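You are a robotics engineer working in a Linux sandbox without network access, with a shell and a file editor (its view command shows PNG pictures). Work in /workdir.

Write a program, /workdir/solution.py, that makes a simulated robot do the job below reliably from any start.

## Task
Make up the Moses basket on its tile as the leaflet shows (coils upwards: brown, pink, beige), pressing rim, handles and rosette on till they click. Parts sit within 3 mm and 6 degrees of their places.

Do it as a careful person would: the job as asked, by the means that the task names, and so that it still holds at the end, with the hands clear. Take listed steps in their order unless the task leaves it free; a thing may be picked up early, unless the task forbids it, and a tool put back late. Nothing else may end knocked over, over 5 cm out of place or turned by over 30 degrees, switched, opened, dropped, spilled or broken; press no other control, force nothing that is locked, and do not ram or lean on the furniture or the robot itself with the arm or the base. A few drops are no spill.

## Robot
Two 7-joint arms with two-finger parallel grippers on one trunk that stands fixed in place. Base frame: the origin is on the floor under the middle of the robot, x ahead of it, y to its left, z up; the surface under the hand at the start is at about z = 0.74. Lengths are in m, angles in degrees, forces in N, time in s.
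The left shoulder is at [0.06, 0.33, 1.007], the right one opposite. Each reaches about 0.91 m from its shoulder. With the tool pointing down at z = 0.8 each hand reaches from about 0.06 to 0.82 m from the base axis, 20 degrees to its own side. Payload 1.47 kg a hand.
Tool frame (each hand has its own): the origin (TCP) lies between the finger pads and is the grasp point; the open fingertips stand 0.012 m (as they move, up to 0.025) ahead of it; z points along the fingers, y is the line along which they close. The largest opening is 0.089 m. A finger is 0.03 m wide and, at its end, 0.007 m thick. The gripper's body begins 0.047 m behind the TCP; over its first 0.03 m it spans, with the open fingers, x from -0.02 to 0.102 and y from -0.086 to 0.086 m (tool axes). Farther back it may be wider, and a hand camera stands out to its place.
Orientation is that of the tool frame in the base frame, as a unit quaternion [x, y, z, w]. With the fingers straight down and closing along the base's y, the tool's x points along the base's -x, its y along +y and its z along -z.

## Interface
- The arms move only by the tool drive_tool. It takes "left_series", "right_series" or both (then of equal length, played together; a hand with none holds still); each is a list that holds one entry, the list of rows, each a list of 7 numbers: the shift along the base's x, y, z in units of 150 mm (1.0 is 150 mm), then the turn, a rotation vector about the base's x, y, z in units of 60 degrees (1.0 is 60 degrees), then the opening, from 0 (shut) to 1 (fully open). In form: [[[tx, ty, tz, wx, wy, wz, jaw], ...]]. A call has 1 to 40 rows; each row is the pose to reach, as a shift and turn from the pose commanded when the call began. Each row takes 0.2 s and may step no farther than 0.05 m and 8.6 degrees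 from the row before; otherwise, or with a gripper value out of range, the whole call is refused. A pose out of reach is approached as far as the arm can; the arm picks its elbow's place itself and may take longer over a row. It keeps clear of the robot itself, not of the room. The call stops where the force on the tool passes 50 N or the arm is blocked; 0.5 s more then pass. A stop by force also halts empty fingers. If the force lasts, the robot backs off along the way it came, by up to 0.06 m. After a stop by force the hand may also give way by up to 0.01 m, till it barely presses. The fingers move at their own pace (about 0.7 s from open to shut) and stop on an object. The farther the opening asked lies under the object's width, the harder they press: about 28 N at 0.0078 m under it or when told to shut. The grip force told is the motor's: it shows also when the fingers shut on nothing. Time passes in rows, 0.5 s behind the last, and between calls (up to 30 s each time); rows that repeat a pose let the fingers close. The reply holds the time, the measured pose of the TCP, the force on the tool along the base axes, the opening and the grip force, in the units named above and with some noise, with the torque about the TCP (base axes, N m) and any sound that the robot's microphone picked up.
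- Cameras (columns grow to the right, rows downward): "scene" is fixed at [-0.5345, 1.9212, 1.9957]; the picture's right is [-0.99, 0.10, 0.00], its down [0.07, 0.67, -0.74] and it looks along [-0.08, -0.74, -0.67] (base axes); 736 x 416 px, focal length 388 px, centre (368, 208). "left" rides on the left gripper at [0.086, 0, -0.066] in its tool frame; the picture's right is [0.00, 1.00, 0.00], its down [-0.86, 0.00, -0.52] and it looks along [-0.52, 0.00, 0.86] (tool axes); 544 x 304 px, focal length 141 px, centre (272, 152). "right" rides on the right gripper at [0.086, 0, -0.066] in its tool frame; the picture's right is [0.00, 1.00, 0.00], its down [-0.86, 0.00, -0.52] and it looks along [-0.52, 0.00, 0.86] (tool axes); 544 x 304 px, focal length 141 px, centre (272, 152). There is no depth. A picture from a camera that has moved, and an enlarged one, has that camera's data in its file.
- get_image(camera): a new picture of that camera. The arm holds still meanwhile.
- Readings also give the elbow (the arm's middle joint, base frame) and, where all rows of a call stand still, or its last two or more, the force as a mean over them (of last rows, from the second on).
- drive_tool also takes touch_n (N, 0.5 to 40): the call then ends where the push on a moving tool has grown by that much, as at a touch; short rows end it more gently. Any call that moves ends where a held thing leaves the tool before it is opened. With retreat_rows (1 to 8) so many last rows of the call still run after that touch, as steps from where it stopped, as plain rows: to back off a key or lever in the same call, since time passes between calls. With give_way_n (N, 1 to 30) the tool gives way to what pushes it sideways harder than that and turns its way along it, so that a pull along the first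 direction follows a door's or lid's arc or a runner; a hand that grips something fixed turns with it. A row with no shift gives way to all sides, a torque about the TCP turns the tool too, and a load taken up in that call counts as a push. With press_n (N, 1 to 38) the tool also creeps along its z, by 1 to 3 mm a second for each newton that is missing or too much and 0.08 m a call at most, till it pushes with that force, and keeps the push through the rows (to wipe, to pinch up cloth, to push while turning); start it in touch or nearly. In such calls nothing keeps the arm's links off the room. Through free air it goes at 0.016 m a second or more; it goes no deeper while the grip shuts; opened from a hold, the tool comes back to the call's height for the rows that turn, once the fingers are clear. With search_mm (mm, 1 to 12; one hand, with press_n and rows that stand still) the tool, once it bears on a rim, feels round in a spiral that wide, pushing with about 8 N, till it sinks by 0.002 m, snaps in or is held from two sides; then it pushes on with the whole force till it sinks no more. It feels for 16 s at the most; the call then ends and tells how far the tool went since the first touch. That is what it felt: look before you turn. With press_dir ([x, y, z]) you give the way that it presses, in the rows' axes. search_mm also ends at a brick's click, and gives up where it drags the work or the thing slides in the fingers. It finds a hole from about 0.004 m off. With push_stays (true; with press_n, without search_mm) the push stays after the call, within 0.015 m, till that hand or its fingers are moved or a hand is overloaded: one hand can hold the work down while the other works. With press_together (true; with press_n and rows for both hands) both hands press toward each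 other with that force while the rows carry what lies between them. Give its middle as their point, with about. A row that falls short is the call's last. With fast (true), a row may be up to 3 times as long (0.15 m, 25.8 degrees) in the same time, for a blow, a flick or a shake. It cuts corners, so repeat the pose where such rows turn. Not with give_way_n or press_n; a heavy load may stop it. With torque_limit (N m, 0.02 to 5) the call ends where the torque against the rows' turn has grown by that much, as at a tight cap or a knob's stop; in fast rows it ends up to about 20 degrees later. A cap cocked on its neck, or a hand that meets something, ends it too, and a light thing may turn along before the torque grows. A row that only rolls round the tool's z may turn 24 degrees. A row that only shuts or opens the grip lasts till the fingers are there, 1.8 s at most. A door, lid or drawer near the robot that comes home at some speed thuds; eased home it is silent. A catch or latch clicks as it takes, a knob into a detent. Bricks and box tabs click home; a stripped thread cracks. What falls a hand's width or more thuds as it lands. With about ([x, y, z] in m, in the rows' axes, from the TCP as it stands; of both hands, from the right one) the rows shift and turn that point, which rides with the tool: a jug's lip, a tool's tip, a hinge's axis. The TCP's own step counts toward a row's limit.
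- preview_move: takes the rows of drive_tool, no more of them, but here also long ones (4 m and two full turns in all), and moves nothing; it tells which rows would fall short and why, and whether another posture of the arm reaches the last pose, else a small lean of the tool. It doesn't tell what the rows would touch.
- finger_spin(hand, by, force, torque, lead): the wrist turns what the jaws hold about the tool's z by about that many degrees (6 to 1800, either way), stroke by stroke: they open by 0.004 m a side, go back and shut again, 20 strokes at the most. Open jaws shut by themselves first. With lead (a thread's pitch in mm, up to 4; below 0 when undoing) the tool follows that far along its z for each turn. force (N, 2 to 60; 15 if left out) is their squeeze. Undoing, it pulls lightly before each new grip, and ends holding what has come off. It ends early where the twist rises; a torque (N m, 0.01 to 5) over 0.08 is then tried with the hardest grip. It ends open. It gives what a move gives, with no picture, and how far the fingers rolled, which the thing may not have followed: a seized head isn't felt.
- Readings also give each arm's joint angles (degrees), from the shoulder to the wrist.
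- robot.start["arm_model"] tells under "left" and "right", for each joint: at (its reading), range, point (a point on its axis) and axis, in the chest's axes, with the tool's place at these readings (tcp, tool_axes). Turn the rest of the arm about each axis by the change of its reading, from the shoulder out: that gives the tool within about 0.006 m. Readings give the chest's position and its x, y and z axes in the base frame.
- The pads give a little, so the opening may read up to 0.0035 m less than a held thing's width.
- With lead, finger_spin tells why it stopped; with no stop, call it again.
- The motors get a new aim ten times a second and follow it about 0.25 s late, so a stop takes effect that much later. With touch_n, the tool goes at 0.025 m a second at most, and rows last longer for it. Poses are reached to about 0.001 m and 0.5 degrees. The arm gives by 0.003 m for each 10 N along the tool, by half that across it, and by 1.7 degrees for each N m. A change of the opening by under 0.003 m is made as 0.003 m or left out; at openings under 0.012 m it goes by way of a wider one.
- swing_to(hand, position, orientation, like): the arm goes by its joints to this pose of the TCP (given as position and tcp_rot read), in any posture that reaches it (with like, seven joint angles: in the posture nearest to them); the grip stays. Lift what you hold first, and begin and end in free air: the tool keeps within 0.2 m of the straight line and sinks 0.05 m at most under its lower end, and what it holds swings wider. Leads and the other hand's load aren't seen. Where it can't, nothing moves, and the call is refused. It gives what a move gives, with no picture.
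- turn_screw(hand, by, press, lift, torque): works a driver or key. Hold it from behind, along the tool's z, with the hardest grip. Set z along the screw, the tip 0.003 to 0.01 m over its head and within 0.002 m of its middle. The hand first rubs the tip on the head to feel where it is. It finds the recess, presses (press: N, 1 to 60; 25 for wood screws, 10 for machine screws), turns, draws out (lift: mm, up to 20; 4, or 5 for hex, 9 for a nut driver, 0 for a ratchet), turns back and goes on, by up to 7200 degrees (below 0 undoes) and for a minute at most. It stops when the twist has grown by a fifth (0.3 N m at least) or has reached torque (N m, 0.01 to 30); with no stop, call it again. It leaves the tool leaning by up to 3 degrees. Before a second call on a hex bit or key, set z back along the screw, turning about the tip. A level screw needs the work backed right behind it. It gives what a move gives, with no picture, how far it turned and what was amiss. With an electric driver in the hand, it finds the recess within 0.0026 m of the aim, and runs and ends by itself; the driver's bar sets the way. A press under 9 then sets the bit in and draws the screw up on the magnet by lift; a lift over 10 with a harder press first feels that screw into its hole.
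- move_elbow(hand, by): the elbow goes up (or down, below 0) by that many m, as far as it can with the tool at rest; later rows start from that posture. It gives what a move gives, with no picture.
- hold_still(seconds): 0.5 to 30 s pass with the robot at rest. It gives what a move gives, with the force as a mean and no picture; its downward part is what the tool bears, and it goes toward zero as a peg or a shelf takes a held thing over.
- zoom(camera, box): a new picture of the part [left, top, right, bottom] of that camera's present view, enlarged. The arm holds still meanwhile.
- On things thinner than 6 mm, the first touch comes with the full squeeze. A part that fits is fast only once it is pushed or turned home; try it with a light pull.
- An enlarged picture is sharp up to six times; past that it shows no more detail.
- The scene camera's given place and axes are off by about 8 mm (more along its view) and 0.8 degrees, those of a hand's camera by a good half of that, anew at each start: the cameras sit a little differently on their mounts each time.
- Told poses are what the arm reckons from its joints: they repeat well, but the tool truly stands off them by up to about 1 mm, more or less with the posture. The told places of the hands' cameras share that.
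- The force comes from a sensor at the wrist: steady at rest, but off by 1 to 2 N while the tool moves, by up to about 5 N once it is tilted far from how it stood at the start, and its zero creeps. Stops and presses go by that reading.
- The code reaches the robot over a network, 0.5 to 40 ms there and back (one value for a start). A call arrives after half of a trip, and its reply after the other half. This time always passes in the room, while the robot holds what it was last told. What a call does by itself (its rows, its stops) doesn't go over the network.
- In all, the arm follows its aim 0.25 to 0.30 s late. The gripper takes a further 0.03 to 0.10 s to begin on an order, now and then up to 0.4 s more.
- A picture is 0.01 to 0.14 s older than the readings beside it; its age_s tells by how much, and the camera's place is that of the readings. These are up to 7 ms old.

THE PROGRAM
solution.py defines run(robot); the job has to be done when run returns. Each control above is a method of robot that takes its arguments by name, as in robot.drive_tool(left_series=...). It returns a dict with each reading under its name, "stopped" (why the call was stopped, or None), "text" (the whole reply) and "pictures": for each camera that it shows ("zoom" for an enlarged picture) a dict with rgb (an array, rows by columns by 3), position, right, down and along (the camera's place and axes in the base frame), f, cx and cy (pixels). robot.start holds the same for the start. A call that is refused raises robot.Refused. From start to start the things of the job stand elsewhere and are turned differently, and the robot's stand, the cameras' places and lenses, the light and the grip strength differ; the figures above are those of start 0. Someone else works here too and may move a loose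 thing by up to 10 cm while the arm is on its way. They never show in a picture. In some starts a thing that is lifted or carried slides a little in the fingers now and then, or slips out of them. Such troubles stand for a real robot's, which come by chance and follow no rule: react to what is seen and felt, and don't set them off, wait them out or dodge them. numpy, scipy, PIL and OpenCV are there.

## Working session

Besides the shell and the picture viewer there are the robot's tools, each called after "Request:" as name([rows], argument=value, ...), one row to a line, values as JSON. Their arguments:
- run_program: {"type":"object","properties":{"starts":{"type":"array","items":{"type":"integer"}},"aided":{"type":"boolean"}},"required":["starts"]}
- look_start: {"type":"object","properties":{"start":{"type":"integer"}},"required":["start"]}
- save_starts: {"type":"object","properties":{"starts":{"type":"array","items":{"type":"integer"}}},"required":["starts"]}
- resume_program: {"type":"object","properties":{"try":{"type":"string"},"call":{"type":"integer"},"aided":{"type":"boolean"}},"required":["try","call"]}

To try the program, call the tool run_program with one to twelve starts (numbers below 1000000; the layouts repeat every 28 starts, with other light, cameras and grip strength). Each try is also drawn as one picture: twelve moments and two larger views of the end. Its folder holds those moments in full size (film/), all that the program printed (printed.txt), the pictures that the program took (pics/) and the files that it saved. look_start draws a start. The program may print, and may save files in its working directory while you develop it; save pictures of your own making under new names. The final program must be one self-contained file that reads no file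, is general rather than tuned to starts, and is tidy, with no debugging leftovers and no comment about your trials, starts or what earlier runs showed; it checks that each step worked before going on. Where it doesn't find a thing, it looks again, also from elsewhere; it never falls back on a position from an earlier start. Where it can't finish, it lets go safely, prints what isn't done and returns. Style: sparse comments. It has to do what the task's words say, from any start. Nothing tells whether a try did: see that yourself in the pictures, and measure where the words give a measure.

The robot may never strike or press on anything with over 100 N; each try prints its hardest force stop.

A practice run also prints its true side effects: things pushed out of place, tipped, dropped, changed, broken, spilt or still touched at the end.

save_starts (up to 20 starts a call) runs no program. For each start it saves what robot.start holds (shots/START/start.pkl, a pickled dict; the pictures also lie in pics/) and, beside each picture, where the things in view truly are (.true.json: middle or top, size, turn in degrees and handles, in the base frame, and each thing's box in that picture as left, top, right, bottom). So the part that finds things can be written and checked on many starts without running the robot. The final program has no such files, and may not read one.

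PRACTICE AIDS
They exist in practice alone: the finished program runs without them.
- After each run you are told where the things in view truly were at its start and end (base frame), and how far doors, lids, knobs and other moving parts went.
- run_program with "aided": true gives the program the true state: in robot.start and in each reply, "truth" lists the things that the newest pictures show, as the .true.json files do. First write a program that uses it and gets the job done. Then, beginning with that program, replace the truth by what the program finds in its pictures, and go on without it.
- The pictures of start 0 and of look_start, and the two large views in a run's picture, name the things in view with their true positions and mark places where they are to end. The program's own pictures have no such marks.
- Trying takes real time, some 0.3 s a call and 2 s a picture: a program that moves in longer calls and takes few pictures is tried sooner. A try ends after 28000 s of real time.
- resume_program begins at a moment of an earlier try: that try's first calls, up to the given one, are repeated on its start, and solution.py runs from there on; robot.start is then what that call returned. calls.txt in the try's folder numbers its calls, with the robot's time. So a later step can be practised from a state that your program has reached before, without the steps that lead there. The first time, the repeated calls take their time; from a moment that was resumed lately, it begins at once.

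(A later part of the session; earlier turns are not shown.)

```bash
cd /workdir && cat src/f_hand.py src/g_grips.py src/h_plan.py
```

```text
# ---------------------------------------------------------------- one arm

def between(A, B, step=0.045, spin=0.0):
    """Poses from A to B in steps that a row allows, turning by spin degrees about the vertical on the way."""
    rest = rotvec(turn('z', -spin) @ B @ inv(A))
    way = B[:3, 3] - A[:3, 3]
    count = max(1, int(np.ceil(max(np.linalg.norm(way) / step,
                                   (abs(spin) + np.degrees(np.linalg.norm(rest))) / 8.0))))
    poses = []
    for s in np.arange(1, count + 1) / count:
        T = turn('z', s * spin) @ twist(np.r_[0, 0, 0, s * rest]) @ A
        T[:3, 3] = A[:3, 3] + s * way
        poses.append(T)
    return poses


def camera_view(point, yaw, pitch, distance, aside=0.0):
    """Tool pose whose camera sees a point from this distance, aside degrees towards the fingers."""
    tool = down(yaw, pitch)
    ray = tool @ MOUNT @ turn('x', -aside)
    return shift(*(np.asarray(point) - ray[:3, 3] - distance * ray[:3, 2])) @ tool


class Hand:
    """aim is the pose last commanded, pose the one last read; load is a held part and its pose in the tool."""

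    def __init__(self, robot, side):
        self.robot, self.side = robot, side
        self.outward = 1 if side == 'left' else -1
        self.chain = Chain(robot.start['arm_model'][side], np.array(robot.start['chest position']))
        self.home = shift(0.3, 0.035 + 0.415 * self.outward, 1.08) @ down(180)
        self.fix, self.cast = np.eye(4), np.zeros(3)
        self.asked, self.load, self.heard = WIDEST, None, ''
        self.read(robot.start)
        self.aim = self.pose

    def read(self, reply):
        self.pose = shift(*reply[self.side + '_position'])
        self.pose[:3, :3] = Rotation.from_quat(reply[self.side + '_tcp_rot']).as_matrix()
        self.opening = reply[self.side + '_opening']
        self.squeeze = reply[self.side + '_grasp_force']
        self.force = np.array(reply[self.side + '_contact_force'])
        self.joints = np.radians(reply[self.side + '_joint angles'])
        self.heard += reply.get('text', '')
        self.reply = reply

    def reaches(self, *poses):
        return all(T[1, 3] * self.outward > 0.1 - 0.55 * T[0, 3] and self.chain.solve(T) is not None
                   for T in poses)

    def drive(self, poses, settle=2, **options):
        """Plays poses as rows; tells whether the hand got to the last one."""
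        poses = list(poses) + list(poses[-1:]) * settle
        while poses:
            rows = []
            for T in poses[:40]:
                way, spin = T[:3, 3] - self.aim[:3, 3], np.degrees(rotvec(T @ inv(self.aim)))
                if np.linalg.norm(spin) > 165:
                    break
                rows.append([*(way / 0.15).tolist(), *(spin / 60).tolist(), float(self.asked / WIDEST)])
            self.read(self.robot.drive_tool(**{self.side + '_series': [rows]}, **options))
            self.aim, poses = poses[len(rows) - 1], poses[len(rows):]
            distance, angle = gap(self.aim, self.pose)
            halted = self.reply['stopped'] or 'out of reach' in self.reply['text'] or distance > 0.015 or angle > 5
            if halted or 'press_n' in options:
                self.aim = self.pose
                return not halted
        return True

    def line(self, target, step=0.045, **options):
        return self.drive(between(self.aim, target, step), **options)

    def rest(self, seconds=0.5):
        self.read(self.robot.hold_still(seconds=seconds))

    def spin_to(self, target):
        """The turn about the vertical that takes the wrist to a pose without meeting its end stop."""
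        q = self.chain.solve(target, margin=3.0)
        if q is None:
            return None
        bearing = [np.arctan2(*(T[:3, 3] - self.chain.shoulder)[1::-1]) for T in (self.aim, target)]
        needed = np.degrees(bearing[1] - bearing[0] - self.chain.roll_sense * (q[6] - self.joints[6]))
        R = target @ inv(self.aim)
        return needed + wrap(np.degrees(np.arctan2(R[1, 0] - R[0, 1], R[0, 0] + R[1, 1])) - needed)

    def swing(self, target):
        """Goes by the joints into the elbow-up posture; for use in free air."""
        q = self.chain.solve(target, margin=3.0)
        if q is None:
            return False
        try:
            self.read(self.robot.swing_to(
                hand=self.side, position=target[:3, 3].tolist(), like=np.degrees(q).tolist(),
                orientation=Rotation.from_matrix(target[:3, :3]).as_quat().tolist()))
        except self.robot.Refused:
            return False
        arrived = gap(target, self.pose)[0] < 0.003 and not self.reply['stopped']
        self.aim = target if arrived else self.pose
        return arrived

    def jaws(self, opening):
        self.asked = float(np.clip(opening, 0.0, WIDEST))
        self.drive([self.aim], settle=1)

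    def look(self, point, span):
        """An enlarged picture that shows about span m round a point."""
        local = apply(inv(self.pose @ MOUNT @ self.fix), point)
        whole = self.robot.start['pictures'][self.side]
        size = np.array(whole['rgb'].shape[1::-1])
        half = size / 2 / np.clip(size[1] * local[2] / (whole['f'] * span), 1.0, 6.0)
        middle = np.array([whole['cx'], whole['cy']]) + whole['f'] * local[:2] / max(local[2], 0.01)
        middle = np.clip(middle, half, size - half)
        reply = self.robot.zoom(camera=self.side, box=np.r_[middle - half, middle + half].tolist())
        picture = Picture(reply['pictures']['zoom'], self.fix, self.opening, self.cast)
        self.cast = picture.cast
        return picture


# ---------------------------------------------------------------- grips

class Grip:
    """The tool's pose in a part's frame, the part's width there and the opening to come in with.

    Built in a frame, in mm: the pads meet at (x, y) and their lowest corner is at the height tips.
    """

    def __init__(self, x, y, tips, width, yaw, pitch=0.0, spare=12.0, frame=np.eye(4)):
        self.width, self.wide, self.pitch = width * MM, min((width + spare) * MM, WIDEST), pitch
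        slope = np.tan(np.radians(abs(pitch))) + 1e-9
        ahead = (min(30 / np.hypot(1, slope), 5 / slope) - 5 * slope) / 2
        side = 1 if pitch >= 0 else -1
        self.tool = (frame @ level(x * MM, y * MM, tips * MM, yaw) @ shift(-side * ahead * MM) @ down(0, pitch)
                     @ shift(-side * 0.015, 0, -fingertip(self.width)))


def fitting_grips(part):
    """Upright grips, the camera at the foot end, that leave the fingers clear of the basket."""
    shape = part.shape
    width, top = 2 * shape.high[1] / MM, shape.high[2] / MM
    if shape is ROSETTE:
        return [Grip(0, 0, 4.0, 12, 180)]
    if shape is HANDLE:
        return [Grip(0, 0, 9.8, 3.6, 180, spare=10)]
    if shape is HOOD:
        return [Grip(-4, 0, 2.0, width, 180)]
    if shape is LINING:
        return [Grip(0, 0, 18.0, 44, 180, spare=16)]
    if part.bedding:
        return [Grip(0, 0, top - 5.5, width, 180)]
    return [Grip(0, 0, 1.5, width, 180), Grip(0, 0, 3.0, width, 180, spare=7)]


def bead_grips(x, pitches, yaws):
    """Grips across the beads of a handle that lies on either face; at yaw 0 its arch points away from the camera."""
    frames = [turn('z', face) @ turn('y', -90) @ turn('x', 90) for face in (0, 180)]
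    return [Grip(x, 0, -3.0, 28.2, yaw, pitch, 8, frame) for pitch in pitches for yaw in yaws for frame in frames]


def moving_grips(part):
    """Any grip that will do to move a part to a better place, the simplest first."""
    shape = part.shape
    length, width, top = 2 * shape.high[0] / MM, 2 * shape.high[1] / MM, shape.high[2] / MM
    pitches = (0, 12, 22, 32, 42)
    if shape is HANDLE:
        return bead_grips(4.5, pitches + (-12, -22, -32), (0, 180))
    if shape is ROSETTE:
        holds = [(0, 0, 1.5, 12, yaw) for yaw in range(0, 180, 30)]
    elif shape is HOOD:
        holds = [(0, 0, 1.2, width, 0), (-11, 0, 6.0, 25, 90)]
    elif part.bedding:
        holds = [(0, 0, 1.5, width, 0), (0, 0, 1.5, length, 90)]
    else:
        a, b, tips, width = (42.5, 20.5, 22.0, 44) if shape is LINING else (
            (length / 2 + 44.8) / 2, (width / 2 + 22.8) / 2, 1.5, width)
        holds = [(0, 0, tips, width, 0)]
        for t in np.radians(np.arange(0, 360, 30)):
            c, s = np.cos(t), np.sin(t)
            r = (abs(c) ** 2.4 + abs(s) ** 2.4) ** (-1 / 2.4)
            normal = np.arctan2(np.sign(s) * abs(s) ** 1.4 / b, np.sign(c) * abs(c) ** 1.4 / a)
            holds.append((a * r * c, b * r * s, tips, width / 2 - 19, np.degrees(normal) + 90))
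    return [Grip(x, y, tips, size, yaw + flip, pitch)
            for group in (holds[:1], holds[1:]) for pitch in pitches
            for x, y, tips, size, yaw in group for flip in (0, 180)]


# ---------------------------------------------------------------- what is where, and what is free

VIEW = 0.09


def touches(tool, boxes, points):
    local = apply(inv(tool), points)
    local = local[(np.abs(local) < 0.12).all(1)]
    return any(((local > low) & (local < high)).all(1).any() for low, high in boxes)


class Scene:
    """The parts and the bench as last seen, and the moves that they leave room for."""

    def __init__(self, hands):
        self.hands, self.parts = hands, kit()
        self.bench, self.clutter = None, np.empty((0, 3))

    def bodies(self, but=None):
        """Shapes and poses of the parts that lie about or are built in."""
        held = [hand.load[0] for hand in self.hands if hand.load]
        return [(p.shape, p.pose) for p in self.parts if p.pose is not None and p is not but and p not in held]

    def things(self, but=None):
        return np.vstack([apply(pose, shape.cloud[::7]) for shape, pose in self.bodies(but)] + [self.clutter])

    def fits(self, tool, shut, wide, things, room=3 * MM, under=0.4 * MM):
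        """Whether the gripper has room there, beside things and above the bench."""
        boxes = gripper_boxes(shut, wide, under, True)
        corners = apply(tool, np.vstack([box_corners(*box) for box in boxes]))
        return ((corners[:, 2] > self.bench.height(corners)).all()
                and self.bench.before_leaflet(corners).min() > 6 * MM
                and not touches(tool, boxes, self.bench.edges())
                and not touches(tool, gripper_boxes(shut, wide, room, True), things))

    def can_grip(self, hand, pose, grip, things):
        tool = pose @ grip.tool
        return hand.reaches(tool, lifted(tool, VIEW)) and self.fits(tool, grip.width, grip.wide, things)

    def seat(self, part):
        """Where a part goes, judged from the one that it sits on."""
        lining, rim = self.parts[0], self.parts[4]
        base = rim if part.seat[2, 3] >= RIM_TOP * MM else lining
        if part is base or not base.placed:
            return self.bench.tile @ part.seat
        return base.pose @ inv(base.seat) @ part.seat

    def fitters(self, part):
        tool = self.seat(part) @ fitting_grips(part)[0].tool
        return [hand for hand in self.hands if hand.reaches(tool, lifted(tool, VIEW))]

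    def direct(self, part, pose, things):
        """A hand, a pose of the part and a grip with which it can be taken from there and fitted."""
        if part.shape is HANDLE:
            hands = [hand for hand in self.hands if set(self.fitters(part)) - {hand}][::-1]
            grips = bead_grips(-7.0, (0,), (0,))[:1]
        else:
            hands, grips = self.fitters(part), fitting_grips(part)
        for hand in hands:
            for grip in grips:
                for T in part.alike(pose):
                    if (T @ grip.tool)[2, 2] < -0.8 and self.can_grip(hand, T, grip, things):
                        return hand, T, grip
        return None

    def free_spots(self, part, near, things):
        """Flat places with room round them, as (x, y), the handiest first."""
        reach = part.shape.radius + 0.02
        xy = np.mgrid[0.36:0.74:0.02, -0.44:0.45:0.02].reshape(2, -1).T
        ring_ = reach * np.exp(1j * np.linspace(0, 2 * np.pi, 24))[:, None].view(float)
        ground = self.bench.height(np.pad(xy[:, None] + ring_, ((0, 0), (0, 0), (0, 1))))
        on_board = np.abs(ground - self.bench.board[2, 3]).max(1) < MM
        on_table = np.abs(ground - self.bench.table).max(1) < MM
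        good = (on_board | on_table) & self.bench.holds(xy) & (cKDTree(things[:, :2]).query(xy)[0] > reach)
        pale = part.colour in ('white', 'beige', 'twine')
        cost = (np.linalg.norm(xy - near, axis=1) + 0.7 * np.linalg.norm(xy - self.bench.tile[:2, 3], axis=1)
                + (0.6 if pale else 0.1) * on_table)
        return xy[good][np.argsort(cost[good])]

    def better_place(self, hand, part, held, wide, things):
        """Where a hand can lay down a part, held like that, so that it can be fitted from there."""
        for xy in self.free_spots(part, hand.pose[:2, 3] if hand.load else part.pose[:2, 3], things)[:150]:
            if not any(np.linalg.norm(xy - h.chain.shoulder[:2]) < 0.68 for h in self.takers(part)):
                continue
            bearing = np.degrees(np.arctan2(*(xy - hand.chain.shoulder[:2])[::-1]))
            poses = [T for yaw in range(0, min(part.period * 2, 360), 30)
                     for T in part.alike(self.bench.rest(part, xy, yaw)) if (T @ inv(held))[2, 2] < -0.6]
            for T in sorted(poses, key=lambda T: abs(wrap(yaw_of(T @ inv(held)) - bearing))):
                tool = T @ inv(held)
                if (hand.reaches(tool, lifted(tool, VIEW)) and self.fits(tool, wide - 0.01, wide, things, under=0.0)
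                        and all(self.direct(part, shift(*xy) @ turn('z', d) @ shift(*-xy) @ T, things)
                                for d in (0, 15, -15))):
                    return T
        return None

    def takers(self, part):
        fitters = self.fitters(part)
        return [hand for hand in self.hands if set(fitters) - {hand}] if part.shape is HANDLE else fitters

    def plan(self, part):
        """How to take a part: hand, the part's pose, grip, and whether it can be fitted in that grip."""
        things = self.things(part)
        way = self.direct(part, part.pose, things)
        if way:
            return *way, True
        hands = sorted(self.hands, key=lambda hand: np.linalg.norm(part.pose[:3, 3] - hand.chain.shoulder))
        for grip in moving_grips(part):
            for hand in hands:
                if ((part.pose @ grip.tool)[2, 2] < -0.6 and self.can_grip(hand, part.pose, grip, things)
                        and self.better_place(hand, part, inv(grip.tool), grip.wide, things) is not None):
                    return hand, part.pose, grip, False
        return None

    def route(self, hand, target):
        """Poses that take a hand up, across and down to a target, no higher than need be."""
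        start, things = hand.aim, self.things()
        spin = hand.spin_to(target)
        if spin is None:
            return None
        middle = (start[:3, 3] + target[:3, 3]) / 2 - hand.chain.shoulder
        via = hand.chain.shoulder + middle * min(1.0, 0.52 / np.linalg.norm(middle[:2]))
        lowest = min(start[2, 3], target[2, 3])
        for rise in (0.0, 0.015, 0.03, 0.05, 0.075, 0.1, 0.14, 0.2):
            A, B = (at_height(T, max(T[2, 3], lowest + rise)) for T in (start, target))
            C, D = (shift(*(np.r_[via[:2], max(A[2, 3], B[2, 3])] - T[:3, 3])) @ T for T in (A, B))
            for turning in (spin, spin - 360 * np.sign(spin)):
                for across in (between(A, B, 0.035, turning),
                               between(A, C, 0.035) + between(C, D, spin=turning) + between(D, B, 0.035)):
                    if self.passable(hand, [A] + across, things):
                        return between(start, A) + across + between(B, target, 0.03)
        return None

    def passable(self, hand, poses, things):
        tree = cKDTree(things) if hand.load and len(things) else None
        shut, wide = sorted((hand.opening, hand.opening if hand.load else hand.asked))
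        for A, B in zip(poses, poses[1:]):
            for T in between(A, B, 0.012):
                if not self.fits(T, shut, wide, things, 5 * MM, 4 * MM):
                    return False
                if hand.load:
                    points = apply(T @ hand.load[1], hand.load[0].shape.cloud[::9])
                    if (points[:, 2] - self.bench.height(points)).min() < 4 * MM or (
                            tree and tree.query(points, distance_upper_bound=4 * MM)[0].min() < 1):
                        return False
        roll = hand.joints[6]
        for T in poses:
            q = hand.chain.solve(T, margin=2.0)
            if q is None or abs(q[6] - roll) > 2.0:
                return False
            roll = q[6]
        return True
```

```bash
cd /workdir && cat src/i_job.py; cat x_trace.py
```

```text
# ---------------------------------------------------------------- the job

class Lost(Trouble):
    """A part is not where it was thought to be."""


class Job(Scene):
    def __init__(self, robot):
        super().__init__([Hand(robot, 'right'), Hand(robot, 'left')])
        self.rounds = 0

    # ---- moving

    def go(self, hand, target):
        path = self.route(hand, target)
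        if path:
            done = hand.drive(path)
        else:
            high = max(target[2, 3], 0.98)
            hand.line(at_height(hand.aim, max(hand.aim[2, 3], 0.98)))
            done = hand.swing(at_height(target, high)) and hand.line(target)
        self.check_hold(hand)
        if not done:
            raise Trouble(f'the {hand.side} arm did not get where it should')

    def park(self, hand):
        if gap(hand.aim, hand.home)[0] > 0.01:
            hand.asked = WIDEST if hand.aim[2, 3] > 0.9 else hand.asked
            hand.line(at_height(hand.aim, max(hand.aim[2, 3], 0.97)))
            if not hand.swing(hand.home):
                self.go(hand, hand.home)

    def use(self, hand):
        for other in self.hands:
            if other is not hand:
                self.park(other)

    def check_hold(self, hand):
        if hand.load and hand.opening < 0.6 * hand.gripped:
            part, hand.load = hand.load[0], None
            part.pose = None
            raise Lost(f'the {part.name} slipped out')

    # ---- looking

    def overview(self):
        """Pictures of the whole bench, each time from other places."""
        aside = 0.03 * np.array([np.sin(2.4 * self.rounds), np.sin(1.3 * self.rounds)])
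        self.rounds += 1
        pictures, rows = [], [0.38, 0.56, 0.73]
        for hand, columns in zip(self.hands[::-1], ((0.31,), (-0.41, -0.06))):
            self.use(hand)
            hand.asked = WIDEST
            hand.line(at_height(hand.aim, max(hand.aim[2, 3], 0.97)))
            for y in columns:
                for x in rows:
                    point = np.r_[np.add((x, y), aside), 0.75]
                    if hand.swing(camera_view(point, 180, -15, 0.33, -16)):
                        hand.rest()
                        pictures.append((hand, hand.look(point, 0.31)))
                rows.reverse()
        return pictures

    def survey(self, pictures=None):
        """Finds the parts that are still loose."""
        pictures = pictures or [picture for _, picture in self.overview()]
        loose = [part for part in self.parts if not part.placed]
        built = [footprint(part.shape, part.pose) for part in self.parts if part.placed]
        for part, pose in zip(loose, sort_out(loose, pictures, self.bench, built)):
            part.pose = pose
        known = [footprint(*body) for body in self.bodies() + [(TILE, self.bench.tile)]]
        self.clutter = leftovers(pictures, self.bench, known)

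    def find_tile(self, pictures, board):
        slab_ = Part('tile', TILE, 'white', (0, 0, 0))
        found = [r for picture in pictures for r in spot(slab_, picture, Bench(board), 1)]
        if not found:
            return None
        return slab_.nearest(max(found, key=lambda r: r[0])[1], board)

    def begin(self):
        """Finds the bench and the parts, and how the cameras sit on their mounts."""
        for _ in range(3):
            views = self.overview()
            pictures = [picture for _, picture in views]
            board = find_board(pictures, 0.75)
            tile = None if board is None else self.find_tile(pictures, board)
            if tile is not None:
                self.bench = Bench(board, tile)
                if all(self.true_up(hand) for hand in self.hands):
                    break
        else:
            raise Trouble('the tile was not found')
        for hand, picture in views:
            picture.camera = picture.told @ hand.fix
        board = find_board(pictures, self.bench.tile[2, 3] + TILE.low[2])
        board = self.bench.board if board is None else board
        board = fit(BOARD, board, pictures, (5, 5, 0.01, 0.01, 0.01, 1), (8, 5, 3, 2), only=('green',))[0]
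        self.bench = Bench(board, self.bench.tile)
        self.survey(pictures)

    def true_up(self, hand):
        """Calibrates a hand's camera on the tile; the first hand also feels how high the tile is."""
        self.use(hand)
        tile, pictures = self.bench.tile, []
        for yaw, pitch, distance, aside in ((270, 0, 0.17, 0), (270, -10, 0.15, -20), (180, -25, 0.16, -6),
                                            (180, 0, 0.17, 0), (90, -15, 0.28, -16), (90, 0, 0.17, 0)):
            views = [camera_view(tile[:3, 3], yaw + more, pitch + lean, distance, aside)
                     for lean in (0, 15, -15) for more in (0, 30, -30, 60, -60)]
            view = next((T for T in views if hand.reaches(T)), None)
            if view is not None:
                self.go(hand, view)
                pictures.append(hand.look(tile[:3, 3], 0.19))
        if len(pictures) < 3:
            return False
        hand.fix, tile, quality = calibrate(pictures, tile, 5 * MM if hand is self.hands[0] else 0.3 * MM)
        if hand is self.hands[0] and quality > 0.6:
            tile = at_height(tile, self.feel(hand, tile @ shift(0, -0.03) @ down(180)))
            hand.fix, tile, quality = calibrate(pictures, tile, 0.1 * MM)
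        if hand is self.hands[0]:
            self.bench.tile = tile
        return quality > 0.6

    def feel(self, hand, place):
        """The height of a surface, by a touch with the fingertips."""
        hand.asked = 0.02
        above = lifted(place, fingertip(hand.asked) + 0.006)
        self.go(hand, lifted(above, 0.05))
        hand.line(above)
        if hand.line(lifted(above, -0.012), 0.5 * MM, touch_n=3, settle=0):
            raise Trouble('the tile was not felt')
        hand.rest()
        z = hand.pose[2, 3] - fingertip(hand.opening)
        hand.line(lifted(above, 0.06))
        return z

    def refine(self, part, pose, pictures):
        """Fits a loose part's outline; gives the quality and the pose."""
        slack = (3, 3, 0.5, 0.7, 0.7, 8)
        if abs(tilt_of(pose) - tilt_of(part.lying)) > 1 or part.shape is HANDLE or part.shape is HOOD:
            slack = (3, 3, 1.0, 3, 3, 8)
        pose, quality = fit(part.shape, pose, pictures, slack, (4, 2.5, 1.5, 1, 0.8), self.bodies(part))
        if part.shape is RIM:
            pose = max((pose, pose @ turn('z', 180)), key=lambda T: pin_score(T, pictures))
        return quality, pose

    def sight(self, hand, part):
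        """Looks for a part about where it was last seen."""
        for span in (2 * part.shape.radius + 0.06, 0.3):
            picture = hand.look(middle_of(part, part.pose), span)
            others = [footprint(*body) for body in self.bodies(part)]
            for score, pose in spot(part, picture, self.bench, 4):
                area = footprint(part.shape, pose)
                if score < 0.35 or any(overlap(area, other) for other in others):
                    continue
                close = picture if span < 0.3 else hand.look(middle_of(part, pose), 2 * part.shape.radius + 0.06)
                quality, pose = self.refine(part, pose, [close])
                if quality > 0.55:
                    part.pose = pose
                    return close
        raise Lost(f'the {part.name} is not where it was')

    # ---- taking a part

    def take(self, part):
        """Grips and lifts a part; gives the hand and whether the part can be fitted in that grip."""
        picture = None
        for _ in range(5):
            way = self.plan(part)
            if way is None:
                raise Trouble(f'there is no way to grip the {part.name}')
            hand, part.pose, grip, ready = way
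            view = lifted(part.pose @ grip.tool, VIEW)
            distance, angle = gap(hand.aim, view)
            if picture is not None and distance < 0.04 and angle < 35:
                break
            self.use(hand)
            hand.asked = WIDEST
            self.go(hand, view)
            picture = self.sight(hand, part)
        else:
            raise Trouble(f'the {part.name} keeps moving')
        hand.asked = grip.wide
        tool = part.pose @ grip.tool
        back = apply(inv(tool) @ part.pose, part.shape.points)[:, 2]
        back = fingertip(grip.width) - back.min() + 0.012
        hand.line(tool @ shift(z=-back), 0.03)
        pictures = [picture, hand.look(middle_of(part, part.pose), 2 * part.shape.radius + 0.02)]
        quality, pose = self.refine(part, part.pose, pictures[1:])
        if quality < 0.45 or gap(pose, part.pose)[0] > 0.005:
            hand.line(view)
            raise Lost(f'the {part.name} has moved')
        part.pose = part.nearest(self.refine(part, pose, pictures)[1], part.pose)
        tool = part.pose @ grip.tool
        hand.line(tool @ shift(z=0.006 - back), settle=0)
        if not hand.line(tool, 0.003, touch_n=5):
            hand.line(view)
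            raise Lost(f'the fingers met something by the {part.name}')
        self.close(hand, part, grip)
        hand.line(lifted(hand.aim, 0.03), 0.01)
        self.check_hold(hand)
        return hand, ready

    def close(self, hand, part, grip):
        hand.jaws(grip.width + 0.001)
        while hand.squeeze < 1.5 and hand.asked > max(grip.width - 0.007, 0):
            hand.jaws(hand.asked - 0.003)
        if hand.squeeze < 1.5 or hand.opening > grip.width + 0.004 or hand.opening < MM:
            hand.jaws(grip.wide)
            hand.line(hand.aim @ shift(z=-0.05))
            raise Lost(f'the fingers did not shut on the {part.name}')
        held = inv(hand.pose) @ part.pose
        held[1, 3] = inv(grip.tool)[1, 3]
        hand.load, hand.gripped, hand.grip = (part, held), hand.opening, grip

    def gauge(self, hand):
        """Measures how the held part sits in the fingers."""
        part, held = hand.load
        picture = hand.look(middle_of(part, hand.pose @ held), 2 * part.shape.radius + 0.02)
        pose, quality = fit(part.shape, picture.tool @ held, [picture], (2, 0.5, 0.5, 0.7, 2, 2), axes=picture.tool)
        hand.load = part, inv(picture.tool) @ pose
        return quality

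    def let_go(self, hand, spare=0.008):
        part, held = hand.load
        part.pose, hand.load = hand.pose @ held, None
        hand.jaws(hand.grip.width + spare)

    def lay_down(self, hand):
        """Lays the held part where it can be taken better."""
        self.gauge(hand)
        part, held = hand.load
        pose = self.better_place(hand, part, held, hand.grip.wide, self.things())
        if pose is None:
            raise Trouble(f'there is no room to lay the {part.name} down')
        tool = pose @ inv(held)
        self.go(hand, lifted(tool, 0.012))
        hand.line(lifted(tool, -0.3 * MM), 0.001, touch_n=3)
        self.check_hold(hand)
        self.let_go(hand)
        part.pose = pose
        hand.line(lifted(tool, 0.06), 0.02)

    def hand_over(self, giver):
        """Passes a handle, taken flat by its beads, to the other hand, which takes it by its arch."""
        taker = next(hand for hand in self.hands if hand is not giver)
        self.gauge(giver)
        part, held = giver.load
        grip, things = fitting_grips(part)[0], self.things()

        def meetings():
            for rise in (0.06, 0.09, 0.13):
                for x, y, yaw in itertools.product((0.40, 0.44, 0.36), (0, 0.08, -0.08), (0, 20, -20)):
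                    give = shift(x, y, self.bench.table + rise) @ down(yaw - 90 * giver.outward, 35)
                    for pose in part.alike(give @ held):
                        take = pose @ grip.tool
                        if (giver.reaches(give) and taker.reaches(take, take @ shift(z=-0.08))
                                and self.fits(give, 0.028, 0.04, things, 0.01, 0.01)
                                and self.fits(take, 0.0, 0.02, things, 0.01, 0.01)):
                            yield give, pose

        give, pose = next(meetings(), (None, None))
        if give is None:
            raise Trouble('there is no room to pass a handle over')
        self.go(giver, give)
        taker.asked = 0.06
        self.go(taker, lifted(pose @ grip.tool @ shift(z=-0.08), 0.1))
        taker.line(pose @ grip.tool @ shift(z=-0.04))
        self.gauge(giver)
        pose = part.nearest(giver.pose @ giver.load[1], pose)
        picture = taker.look(middle_of(part, pose), 0.05)
        taker.asked = grip.wide
        tool = pose @ grip.tool
        taker.line(tool @ shift(z=-0.022))
        taker.line(tool, 0.002, touch_n=4)
        part.pose = pose
        self.close(taker, part, grip)
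        self.let_go(giver, 0.012)
        giver.line(giver.aim @ shift(z=-0.05), 0.02)
        giver.look(middle_of(part, pose), 0.06)
        self.park(giver)
        return taker

    # ---- fitting a part

    def follow_tile(self, hand):
        """Measures the tile anew with this hand's camera; what is built on it goes along."""
        tile = self.bench.tile
        picture = hand.look(tile[:3, 3], 0.16)
        others = [(p.shape, p.pose) for p in self.parts if p.placed]
        if hand.load:
            others.append((hand.load[0].shape, hand.pose @ hand.load[1]))
        pose, quality = fit(TILE, tile, [picture], (3, 3, 0.01, 0.01, 0.01, 2), others=others, only=('marble',))
        if quality < 0.6:
            raise Lost('the tile has moved')
        for part in self.parts:
            if part.placed:
                part.pose = pose @ inv(tile) @ part.pose
        self.bench.tile = pose
        return picture

    def fit_on(self, hand):
        part = hand.load[0]
        entry = 0.0393 - part.seat[2, 3] if part.shape.high[0] > 0.048 or part.bedding else 0.0065
        hover = max(entry, 0.046 - part.seat[2, 3] if part.bedding else 0) + 0.007

        def tool():
            seat = self.seat(part)
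            return min((T @ inv(hand.load[1]) for T in part.alike(seat)), key=lambda T: gap(T, seat @ down(180))[1])

        self.go(hand, lifted(tool(), hover + 0.01))
        hand.line(lifted(tool(), hover))
        self.follow_tile(hand)
        self.gauge(hand)
        hand.aim, target = hand.pose, tool()
        hand.line(lifted(target, entry + 0.002), 0.002)
        if part.bedding:
            lowest = self.seat(part)[2, 3] - part.seat[2, 3] + (0.0405 if part.name == 'pillow' else 0.0445)
            hand.line(at_height(target, lowest + fingertip(hand.opening)), 0.001, touch_n=3)
        else:
            hand.line(lifted(target, -0.002), 0.001, touch_n=4)
            hand.rest()
            self.note('short', (hand.pose[2, 3] - target[2, 3]) / MM)
            if part.click:
                hand.heard = ''
                for force in (12, 24, 36):
                    hand.drive([hand.aim] * 6, press_n=force)
                    self.note('short', (hand.pose[2, 3] - target[2, 3]) / MM)
                    if 'click' in hand.heard:
                        break
                hand.line(at_height(hand.aim, target[2, 3] + 0.5 * MM), 0.002)
        self.check_hold(hand)
        self.let_go(hand)
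        hand.line(lifted(hand.aim, 0.045), 0.01)
        part.pose, part.placed = self.seat(part), True
        hand.jaws(WIDEST)
        self.inspect(hand, part)

    def inspect(self, hand, part):
        self.follow_tile(hand)
        picture = hand.look(middle_of(part, part.pose), 2 * part.shape.radius + 0.02)
        others = [(p.shape, p.pose) for p in self.parts if p.placed and p is not part] + [(TILE, self.bench.tile)]
        pose, quality = fit(part.shape, part.pose, [picture], (2, 2, 0.3, 0.5, 0.5, 3), others=others)
        self.note('seated', part.name, (inv(part.pose) @ pose)[:3, 3] / MM, np.degrees(rotvec(inv(part.pose) @ pose)), quality)
        if part.shape in (LINING, RIM):
            part.pose = pose

    def note(self, *words):
        pass

    def add(self, part):
        for attempt in range(3):
            try:
                if part.pose is None:
                    raise Lost(f'the {part.name} was not found')
                hand, ready = self.take(part)
                if not ready:
                    self.lay_down(hand)
                    continue
                self.fit_on(self.hand_over(hand) if part.shape is HANDLE else hand)
                return
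            except Lost as trouble:
                self.note('LOST', trouble)
                if any(hand.load for hand in self.hands):
                    raise
                self.survey()
        raise Trouble(f'the {part.name} could not be fitted')


def run(robot):
    job = Job(robot)
    try:
        job.begin()
        for part in job.parts:
            job.add(part)
    except Trouble as trouble:
        print('Not done:', ', '.join(p.name for p in job.parts if not p.placed), '-', trouble)
    for hand in job.hands:
        job.park(hand)


# ======================= debugging wrappers (not part of the final program)
import pickle,time as _time,traceback as _tb
np.set_printoptions(precision=2,suppress=True,linewidth=220)
_S=dict(n=0,k=0,f=None,clock=0,job=None)
def log(*a):
    if _S['f'] is None:_S['f']=open('log.txt','w')
    print(*a,file=_S['f'],flush=True)
def _p(T): return '(%.1f %.1f %.1f y%.1f t%.1f)'%(*T[:3,3]*1000,yaw_of(T),tilt_of(T))
class _Robot:
    def __init__(s,r):s.r=r;s.start=r.start;s.Refused=r.Refused
    def __getattr__(s,name):
        def call(**k):
            try:r=getattr(s.r,name)(**k)
            except s.r.Refused as e:log('   REFUSED',name,e);raise
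            _S['n']+=1;_S['clock']=r.get('clock',_S['clock'])
            if name not in('zoom','swing_to') or r['stopped']:
                side=k.get('hand') or ('left' if 'left_series' in k else 'right' if 'right_series' in k else _S.get('side','right'));_S['side']=side
                extra=[l for l in r['text'].split('\n') if l.strip() and not l.startswith(('left_','right_','chest','clock')) and 'joints allow' not in l]
                log('     #%d %.1fs'%(_S['n'],_S['clock']),name[:5],side[0],len(k.get(side+'_series',[[]])[0]),{a:b for a,b in k.items() if 'series' not in a and a not in('hand','position','orientation','like','seconds')} or '',np.array(r[side+'_position'])*1000,'F',np.array(r[side+'_contact_force']),'op %.1f/%.0f'%(r[side+'_opening']*1000,r[side+'_grasp_force']),'STOP '+r['stopped'][:34]+r['stopped'][34:].replace('the force on the tool changed by as much as was asked; the commanded pose now lies on the row\'s line, as far along as the tool got','TOUCH') if r['stopped'] else '',[e for e in extra if not r['stopped'] or r['stopped'] not in e] or '')
            return r
        return call
_fit=fit
def fit(shape,pose,pictures,slack,*a,**k):
    T,q=_fit(shape,pose,pictures,slack,*a,**k)
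    who=sys._getframe(1).f_code.co_name;D=inv(pose)@T;_S['k']+=1
    log('   fit%03d'%_S['k'],who,_p(T),'d',D[:3,3]*1000,np.degrees(rotvec(D)),'q %.2f'%q)
    if shape is not BOARD:
        p=pictures[-1];im=np.ascontiguousarray(p.rgb[:,:,::-1]).astype('u1');others=a[1] if len(a)>1 else k.get('others',())
        m=match(shape,T,p,.8*MM,others,k.get('only'))
        if m:
            for u,good in zip(p.project(apply(T,m['points'])),(m['weight']>.2)&(np.abs(misfit(m,p.project(apply(T,m['points']))))<.5)):
                x,y=np.round(u).astype(int);im[y,x]=(0,255,255) if good else (0,0,255)
        cv2.putText(im,'%d %s q%.2f'%(_S['k'],who,q),(4,16),0,.5,(255,255,255))
        _S.setdefault('ims',{})[_S['k']]=cv2.imencode('.jpg',im,[1,92])[1]
        _S.setdefault('fits',{})[_S['k']]=dict(who=who,pose=pose,T=T,q=q,name=_S.get('part'),pics=[p.n for p in pictures])
    return T,q
import sys
def _check(j,name,arg):
    st=dict(step=name,arg=getattr(arg,'name',None) or arg.side,part=_S['part'],rounds=j.rounds,bench=(j.bench.board,j.bench.tile),clutter=j.clutter,
      parts=[{k:v for k,v in p.__dict__.items() if k not in('shape','lying','seat','colour','period','click','bedding')} for p in j.parts],
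      hands=[{k:((v[0].name,v[1]) if k=='load' and v else v.__dict__ if k=='grip' else v) for k,v in h.__dict__.items() if k not in('robot','chain','reply','home')} for h in j.hands],
      start={k:v for k,v in _S['start'].items() if k!='pictures'})
    _S.setdefault('checks',{})[_S['n']]=pickle.dumps(st)
def _restore(robot,st):
    now=robot.start;robot.start=_S['start']=dict(st['start'],pictures={s:dict(rgb=np.zeros((304,544,3)),f=140.6,cx=272,cy=152) for s in('left','right')})
    j=Job(robot);j.rounds=st['rounds'];j.bench=Bench(*st['bench']);j.clutter=st['clutter'];_S['part']=st['part']
    for p,d in zip(j.parts,st['parts']):p.__dict__.update(d)
    by={p.name:p for p in j.parts}
    for h,d in zip(j.hands,st['hands']):
        h.__dict__.update(d);by[h.side]=h
        if h.load:h.load=by[h.load[0]],h.load[1]
        if 'grip' in d:h.grip=Grip(0,0,0,10,0);h.grip.__dict__.update(d['grip'])
    return j,by[st['arg']]
def _resume(robot):
    import base64
    st=pickle.loads(base64.b64decode(RESUME[1]));_S['n']=RESUME[0];j,arg=_restore(robot,st)
    if 'experiment' in globals():return experiment(j,arg)
    if st['step']=='hand_over':j.fit_on(j.hand_over(arg))
    elif st['step']!='add':getattr(j,st['step'])(arg)
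    for p in [p for p in j.parts if not p.placed][:RESUME[2]]:j.add(p)
    for h in j.hands:j.park(h)
def _wrap(cls,name,show=None):
    f=getattr(cls,name)
    def g(self,*a,**k):
        if name=='add':_S['part']=a[0].name
        if name in('add','fit_on','hand_over','lay_down'):_check(self,name,a[0])
        if not show:log(('== ' if name=='add' else '  ')+name,*[getattr(x,'name',getattr(x,'side','')) for x in a],'#%d'%_S['n'])
        r=f(self,*a,**k)
        if show:show(self,r,*a)
        return r
    setattr(cls,name,g)
for _n in('add','take','lay_down','hand_over','fit_on','true_up','overview'):_wrap(Job,_n)
_wrap(Job,'plan',lambda s,r,p:log('   plan',p.name,_p(p.pose),r and (r[0].side,'pitch',r[2].pitch,'width %.1f'%(r[2].width*1000),r[3])))
_wrap(Job,'survey',lambda s,r,*a:log('  survey',*['%s %s;'%(p.name,'NONE' if p.pose is None else _p(p.pose)) for p in s.parts if not p.placed],'clutter',len(s.clutter)))
_wrap(Job,'route',lambda s,r,*a:r is None and log('   NO ROUTE',_p(a[0].aim),_p(a[1])))
_wrap(Job,'gauge',lambda s,r,h,*a:h.load and log('   held off by',(h.load[1]@h.grip.tool)[:3,3]*1000,np.degrees(rotvec(h.load[1]@h.grip.tool))))
def _keep(s,p,*a):
    p.n=_S['n'];_S.setdefault('pics',{})[p.n]=dict(p.__dict__,rgb=None,side=s.side)
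_wrap(Hand,'look',_keep)
Job.note=lambda s,*w:log('  NOTE',*w)
_init=Job.__init__
def _i(s,r):_init(s,r);_S['job']=s
Job.__init__=_i
_run=run
def run(robot):
    t=_time.process_time()
    _S['start']=robot.start
    try:(_resume if 'RESUME' in globals() else _run)(_Robot(robot))
    except Exception:log(_tb.format_exc());print(_tb.format_exc()[-600:])
    j=_S['job'];log('END cpu %.0f'%(_time.process_time()-t),'clock',_S['clock'],'calls',_S['n'])
    pickle.dump(dict(checks=_S.get('checks'),ims=_S.get('ims'),fits=_S.get('fits'),pics=_S.get('pics'),fix={h.side:h.fix for h in j.hands},bench=j.bench and (j.bench.board,j.bench.tile),poses={p.name:p.pose for p in j.parts}),open('dbg.pkl','wb'))
```

```bash
cd /workdir && ls; ls runs/016_start17 runs/017_start17 start0 start0/pics; cat x_fits.py x_pics.py; cat runs/017_start17/log.txt | tail -60
```

```text
fix0.pkl
fixes.pkl
lib0.py
mk.sh
mkr.py
pics
runs
shots
solution.py
src
start0
t.py
t_det.py
t_kin.py
t_mount.py
t_plan.py
truth.py
x_cal.py
x_dims.py
x_fits.py
x_hand.py
x_lib.py
x_pics.py
x_sheet.py
x_trace.py
runs/016_start17:
calls.txt
dbg.pkl
film
film.png
log.txt
pics
printed.txt
solution.py

runs/017_start17:
calls.txt
dbg.pkl
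film
film.png
log.txt
pics
printed.txt
solution.py

start0:
pics

start0/pics:
000_left.json
000_left.png
000_right.json
000_right.png
000_scene.json
000_scene.png
import pickle,sys,cv2,numpy as np,glob
d=pickle.load(open(glob.glob(f'runs/{sys.argv[1]}*/dbg.pkl')[0],'rb'))
ks=[]
for a in sys.argv[2:]:
    ks+=list(range(int(a.split('-')[0]),int(a.split('-')[-1])+1))
ims=[cv2.imdecode(d['ims'][k],1) for k in ks if k in d['ims']]
cols=2 if len(ims)<=4 else 3
ims+=[ims[0]*0]*(-len(ims)%cols)
cv2.imwrite('pics/t.png',np.vstack([np.hstack(ims[i:i+cols]) for i in range(0,len(ims),cols)]))
import sys,glob,cv2,numpy as np
fs=sorted(glob.glob(f'runs/{sys.argv[1]}*/pics/*zoom.png'))
if len(sys.argv)>2: fs=[f for f in fs if any(int(a.split('-')[0])<=int(f.split('/')[-1].split('_')[0])<=int(a.split('-')[-1]) for a in sys.argv[2:])]
ims=[cv2.putText(cv2.imread(f),f.split('/')[-1],(4,16),0,.5,(255,255,255)) for f in fs];cols=2 if len(ims)<=4 else 3
ims+=[ims[0]*0]*(-len(ims)%cols)
cv2.imwrite('pics/t.png',np.vstack([np.hstack(ims[i:i+cols]) for i in range(0,len(ims),cols)]))
  fit_on right #208
     #209 349.6s drive r 8  [550.4 -30.7 837.6] F [-0.3  0.2 -0.1] op 59.2/6  
     #210 350.7s drive r 3  [550.1 -30.8 827.8] F [-0.2  0.1  0. ] op 59.2/6  
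   fit001 follow_tile (550.3 -28.6 758.8 y-90.0 t0.0) d [-1.09  0.06  0.  ] [-0.    0.   -0.03] q 0.96
   fit002 gauge (550.9 -31.0 804.4 y-89.7 t0.2) d [ 0.94  0.06 -1.31] [ 0.16 -0.31  0.39] q 0.77
   held off by [ 0.99 -0.03  1.74] [ 0.07  0.34 -0.33]
     #213 352.5s drive r 5  [550.8 -28.6 824.4] F [-0.4  0.  -0.1] op 59.2/6  
     #214 355.2s drive r 16 {'touch_n': 4} [550.8 -29.1 816.5] F [-0.6 -0.3  0.7] op 59.2/6 STOP stopped in row 11 (right hand): the force on the tool changed by as much as was asked; the commanded pose now lies on the row's line, as far along as the tool got 
     #215 356.2s hold_ r 0  [550.8 -29.1 816.6] F [-0.7  0.   0.5] op 59.2/6  
  NOTE short 4.121780935814501
     #216 357.4s drive r 2  [550.8 -29.2 816.6] F [-0.3  0.   0. ] op 67.3/0  
     #217 359.4s drive r 7  [550.3 -28.1 861.7] F [-0.4  0.1  0. ] op 67.3/0  
     #218 360.5s drive r 2  [550.3 -28.1 861.7] F [-0.3  0.1 -0.1] op 88.7/0  
   fit003 follow_tile (550.3 -29.6 758.8 y-90.0 t0.0) d [1.02 0.01 0.  ] [-0.    0.    0.04] q 0.98
   fit004 inspect (550.5 -29.2 788.3 y-88.0 t0.0) d [-1.51  0.03 -0.05] [ 0.17 -0.02  2.14] q 0.48
  NOTE seated rim [-1.51  0.03 -0.05] [ 0.17 -0.02  2.14] 0.47706422018348627
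     #221 362.1s drive r 2  [550.3 -28.1 861.7] F [-0.4  0.   0. ] op 44.9/0  
seat z 824.7348994297123
     #222 363.2s drive r 3  [550.5 -28.8 832.4] F [-0.3  0.2  0.2] op 44.9/0  
     #223 365.7s drive r 38 {'touch_n': 3} [550.9 -28.7 829.1] F [-0.3  0.1  0.7] op 44.9/0 STOP stopped in row 10 (right hand): the force on the tool changed by as much as was asked; the commanded pose now lies on the row's line, as far along as the tool got 
     #224 366.7s hold_ r 0  [550.8 -28.8 829.2] F [-0.3  0.1  0.5] op 44.9/0  
     #225 369.0s drive r 32 {'touch_n': 8} [550.7 -28.6 829.1] F [-0.7  0.1  1.3] op 44.9/0 STOP stopped in row 9 (right hand): the force on the tool changed by as much as was asked; the commanded pose now lies on the row's line, as far along as the tool got 
     #226 370.0s hold_ r 0  [549.9 -28.6 829.3] F [0.1 0.1 0.5] op 44.9/0  
     #227 373.4s drive r 32 {'touch_n': 14} [550.8 -28.4 829.1] F [-0.3  0.   1.9] op 44.9/0 STOP stopped in row 14 (right hand): the force on the tool changed by as much as was asked; the commanded pose now lies on the row's line, as far along as the tool got 
     #228 374.4s hold_ r 0  [550.7 -28.4 829.1] F [-0.4  0.1  1.8] op 44.9/0  
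     #229 378.9s drive r 32 {'touch_n': 20} [550.8 -28.  829.1] F [-0.9 -1.2  3.2] op 45.2/0 STOP stopped in row 20 (right hand): the force on the tool changed by as much as was asked; the commanded pose now lies on the row's line, as far along as the tool got 
     #230 379.9s hold_ r 0  [550.5 -28.  829.1] F [ 0.5 -1.2  2.6] op 45.2/1  
     #231 385.9s drive r 32 {'touch_n': 26} [551.8 -28.1 829.1] F [-2.8 -1.5  4.8] op 44.9/1 STOP stopped in row 27 (right hand): the force on the tool changed by as much as was asked; the commanded pose now lies on the row's line, as far along as the tool got 
     #232 386.9s hold_ r 0  [551.8 -28.1 829.2] F [-2.7 -1.4  4.6] op 44.5/1  
     #233 394.1s drive r 33 {'touch_n': 32} [562.3 -26.8 819.2] F [10.3  1.9 14.9] op 49.3/8  ['heard: snap']
     #234 395.1s hold_ r 0  [562.1 -26.8 819.3] F [10.1  1.9 14.5] op 49.3/8  
     #235 400.6s drive r 25 {'touch_n': 38} [543.6 -31.1 795.1] F [5.2 0.9 3.8] op 50.0/3  
     #236 401.7s hold_ r 0  [543.  -31.2 795.1] F [4.5 0.7 3.6] op 49.6/3  
     #237 403.0s drive r 4  [539.7 -31.3 849.8] F [-0.1  0.2  0. ] op 45.2/0  
     #238 404.4s drive r 2  [539.7 -31.3 849.8] F [-0.2  0.2  0.1] op 88.4/0  
   fit005 follow_tile (554.0 -29.7 758.8 y-91.5 t0.0) d [0.05 3.69 0.  ] [ 0.    0.   -1.51] q 0.10
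Traceback (most recent call last):
  File "solution.py", line 1559, in run
    try:(_resume if 'RESUME' in globals() else _run)(_Robot(robot))
        ~~~~~~~~~~~~~~~~~~~~~~~~~~~~~~~~~~~~~~~~~~~~^^^^^^^^^^^^^^^
  File "solution.py", line 1528, in _resume
    if 'experiment' in globals():return experiment(j,arg)
                                        ~~~~~~~~~~^^^^^^^
  File "solution.py", line 1575, in experiment
    hand.line(lifted(T,.04));hand.jaws(WIDEST);j.inspect(hand,part)
                                               ~~~~~~~~~^^^^^^^^^^^
  File "solution.py", line 1430, in inspect
    self.follow_tile(hand)
    ~~~~~~~~~~~~~~~~^^^^^^
  File "solution.py", line 1385, in follow_tile
    raise Lost('the tile has moved')
<run_path>.Lost: the tile has moved

END cpu 1 clock 404.4 calls 239
```

View /workdir/runs/017_start17/film.png

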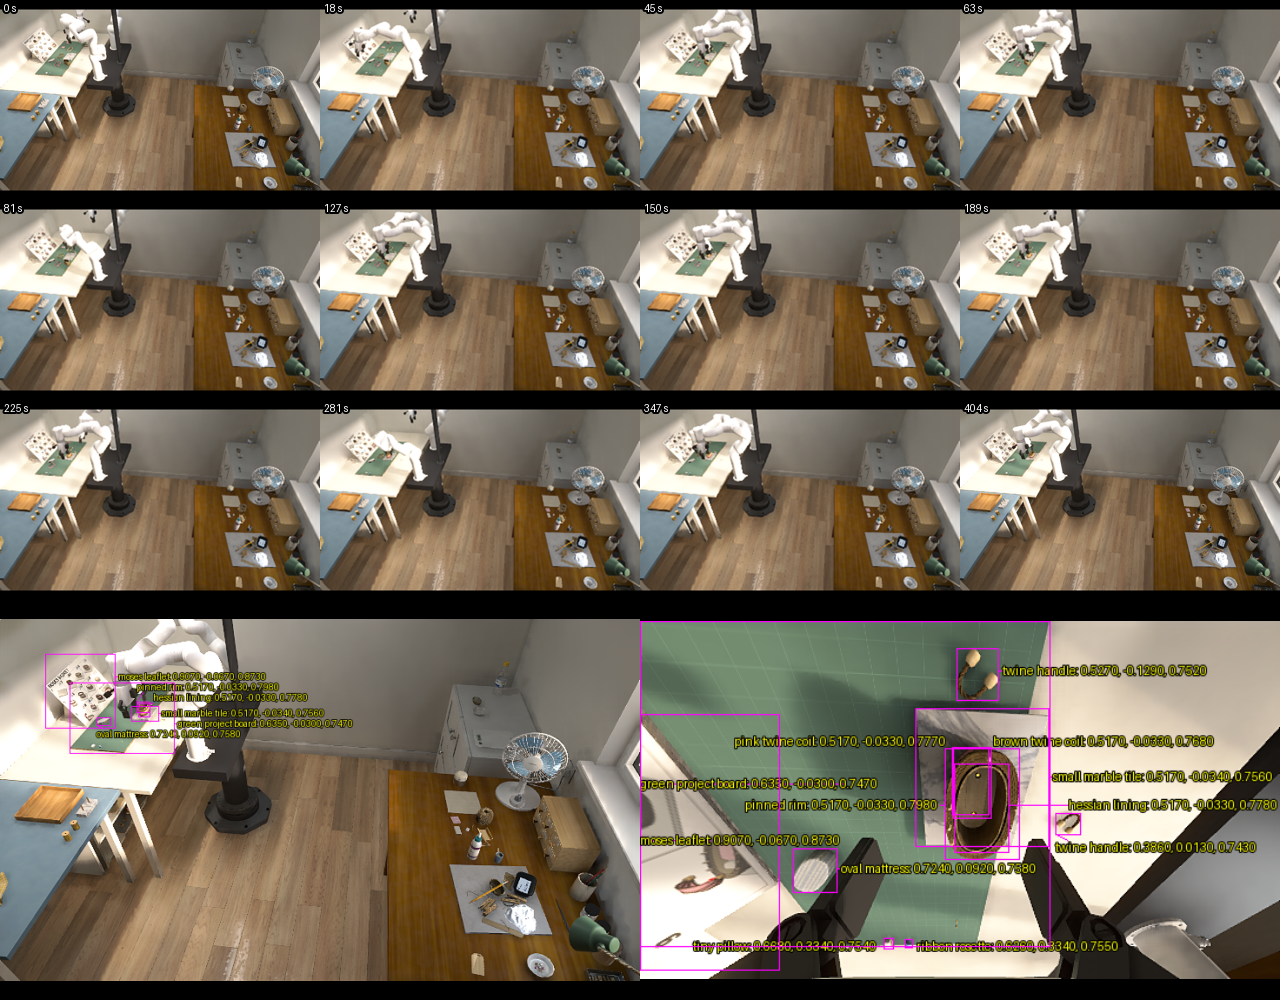

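```bash
cd /workdir && cat truth.py; ls shots/17; python -c "
import json
d=json.load(open('shots/17/pics/000_scene.true.json')) if __import__('os').path.exists('shots/17/pics/000_scene.true.json') else None
print(d)
"; ls shots/17/pics; cat runs/017_start17/printed.txt; ls pics
```

```text
import json,glob
def truth(s):
    d={}
    for c in ('scene','left','right'):
        for t in json.load(open(f'shots/{s}/pics/000_{c}.true.json'))['things']:
            k=t['name']
            if k=='twine handle':
                k+=' %.3f %.3f'%tuple(t['centre'][:2])
            d[k]=t
    return d
if __name__=='__main__':
    import collections,pickle
    by=collections.defaultdict(list)
    for s in range(28):
        for k,t in truth(s).items(): by[t['name']].append((s,t))
    for n,l in by.items():
        print(n,len(l))
        for s,t in l: print('  ',s,t['centre'],t['size'] if s==l[0][0] or t['size']!=l[0][1]['size'] else '',t['yaw'],t['tilt'],t['foot_top_z'],{k:v for k,v in t.items() if k not in('name','centre','size','yaw','tilt','foot_top_z','box')} or '')
pics
start.pkl
{'time_s': 0.0, 'things': [{'name': 'hessian lining', 'centre': [0.52, 0.118, 0.768], 'size': [0.095, 0.051, 0.039], 'yaw': 144.0, 'tilt': 0, 'foot_top_z': [0.749, 0.788], 'box': [146, 114, 161, 129]}, {'name': 'brown twine coil', 'centre': [0.451, -0.331, 0.75], 'size': [0.098, 0.054, 0.009], 'yaw': -169.0, 'tilt': 7, 'foot_top_z': [0.739, 0.761], 'box': [189, 79, 203, 85]}, {'name': 'pink twine coil', 'centre': [0.625, 0.145, 0.753], 'size': [0.1, 0.055, 0.009], 'yaw': -90.0, 'tilt': 0, 'foot_top_z': [0.749, 0.758], 'box': [125, 119, 140, 131]}, {'name': 'beige twine coil', 'centre': [0.62, -0.205, 0.753], 'size': [0.103, 0.057, 0.009], 'yaw': -90.0, 'tilt': 0, 'foot_top_z': [0.749, 0.758], 'box': [155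, 86, 168, 96]}, {'name': 'oval mattress', 'centre': [0.724, 0.092, 0.758], 'size': [0.08, 0.036, 0.019], 'yaw': -127.0, 'tilt': 0, 'foot_top_z': [0.749, 0.768], 'box': [111, 113, 127, 122]}, {'name': 'tiny pillow', 'centre': [0.668, 0.334, 0.754], 'size': [0.016, 0.025, 0.01], 'yaw': -179.0, 'tilt': 0, 'foot_top_z': [0.749, 0.759]}, {'name': 'gingham quilt', 'centre': [0.726, -0.236, 0.753], 'size': [0.046, 0.033, 0.009], 'yaw': -5.0, 'tilt': 0, 'foot_top_z': [0.749, 0.758], 'box': [141, 85, 150, 89]}, {'name': 'gingham hood', 'centre': [0.707, -0.352, 0.765], 'size': [0.029, 0.055, 0.032], 'yaw': -61.0, 'tilt': 4, 'foot_top_z': [0.748, 0.782], 'box': [152, 72, 160, 79]}, {'name': 'pinned rim', 'centre': [0.67, -0.03, 0.756], 'size': [0.106, 0.059, 0.014], 'yaw': -90.0, 'tilt': 0, 'foot_top_z': [0.749, 0.763], 'box': [132, 100, 146, 113]}, {'name': 'twine handle', 'centre': [0.386, 0.013, 0.743], 'size': [0.028, 0.008, 0.028], 'yaw': -36.0, 'tilt': 97, 'foot_top_z': [0.737, 0.749]}, {'name': 'twine handle', 'centre': [0.527, -0.129, 0.752], 'size': [0.028, 0.008, 0.028], 'yaw': 140.0, 'tilt': 97, 'foot_top_z': [0.746, 0.758]}, {'name': 'small marble tile', 'centre': [0.55, -0.03, 0.756], 'size': [0.15, 0.11, 0.015], 'yaw': -90.0, 'tilt': 0, 'foot_top_z': [0.749, 0.764], 'box': [145, 100, 176, 117]}, {'name': 'green project board', 'centre': [0.635, -0.03, 0.747], 'size': [0.78, 0.32, 0.014], 'yaw': -90.0, 'tilt': 0, 'foot_top_z': [0.74, 0.754], 'box': [80, 72, 200, 154]}]}
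000_left.json
000_left.png
000_left.true.json
000_right.json
000_right.png
000_right.true.json
000_scene.json
000_scene.png
000_scene.true.json
~~~~~~~~~~~~~~~~~~~~~~^^^^^^^^^^^^^^^
  File "solution.py", line 1528, in _resume
    if 'experiment' in globals():return experiment(j,arg)
                                        ~~~~~~~~~~^^^^^^^
  File "solution.py", line 1575, in experiment
    hand.line(lifted(T,.04));hand.jaws(WIDEST);j.inspect(hand,part)
                                               ~~~~~~~~~^^^^^^^^^^^
  File "solution.py", line 1430, in inspect
    self.follow_tile(hand)
    ~~~~~~~~~~~~~~~~^^^^^^
  File "solution.py", line 1385, in follow_tile
    raise Lost('the tile has moved')
<run_path>.Lost: the tile has moved

a0.png
a1.png
a2.png
a3.png
a4.png
all.png
b0.png
d_beige.png
d_brown.png
d_h1.png
d_hood.png
d_lining.png
d_matt.png
d_pillow.png
d_pink.png
d_quilt.png
d_rim.png
d_ros.png
leaf0.png
leaf1.png
leaf2.png
s.png
s22.png
s6.png
t.png
t1.png
```

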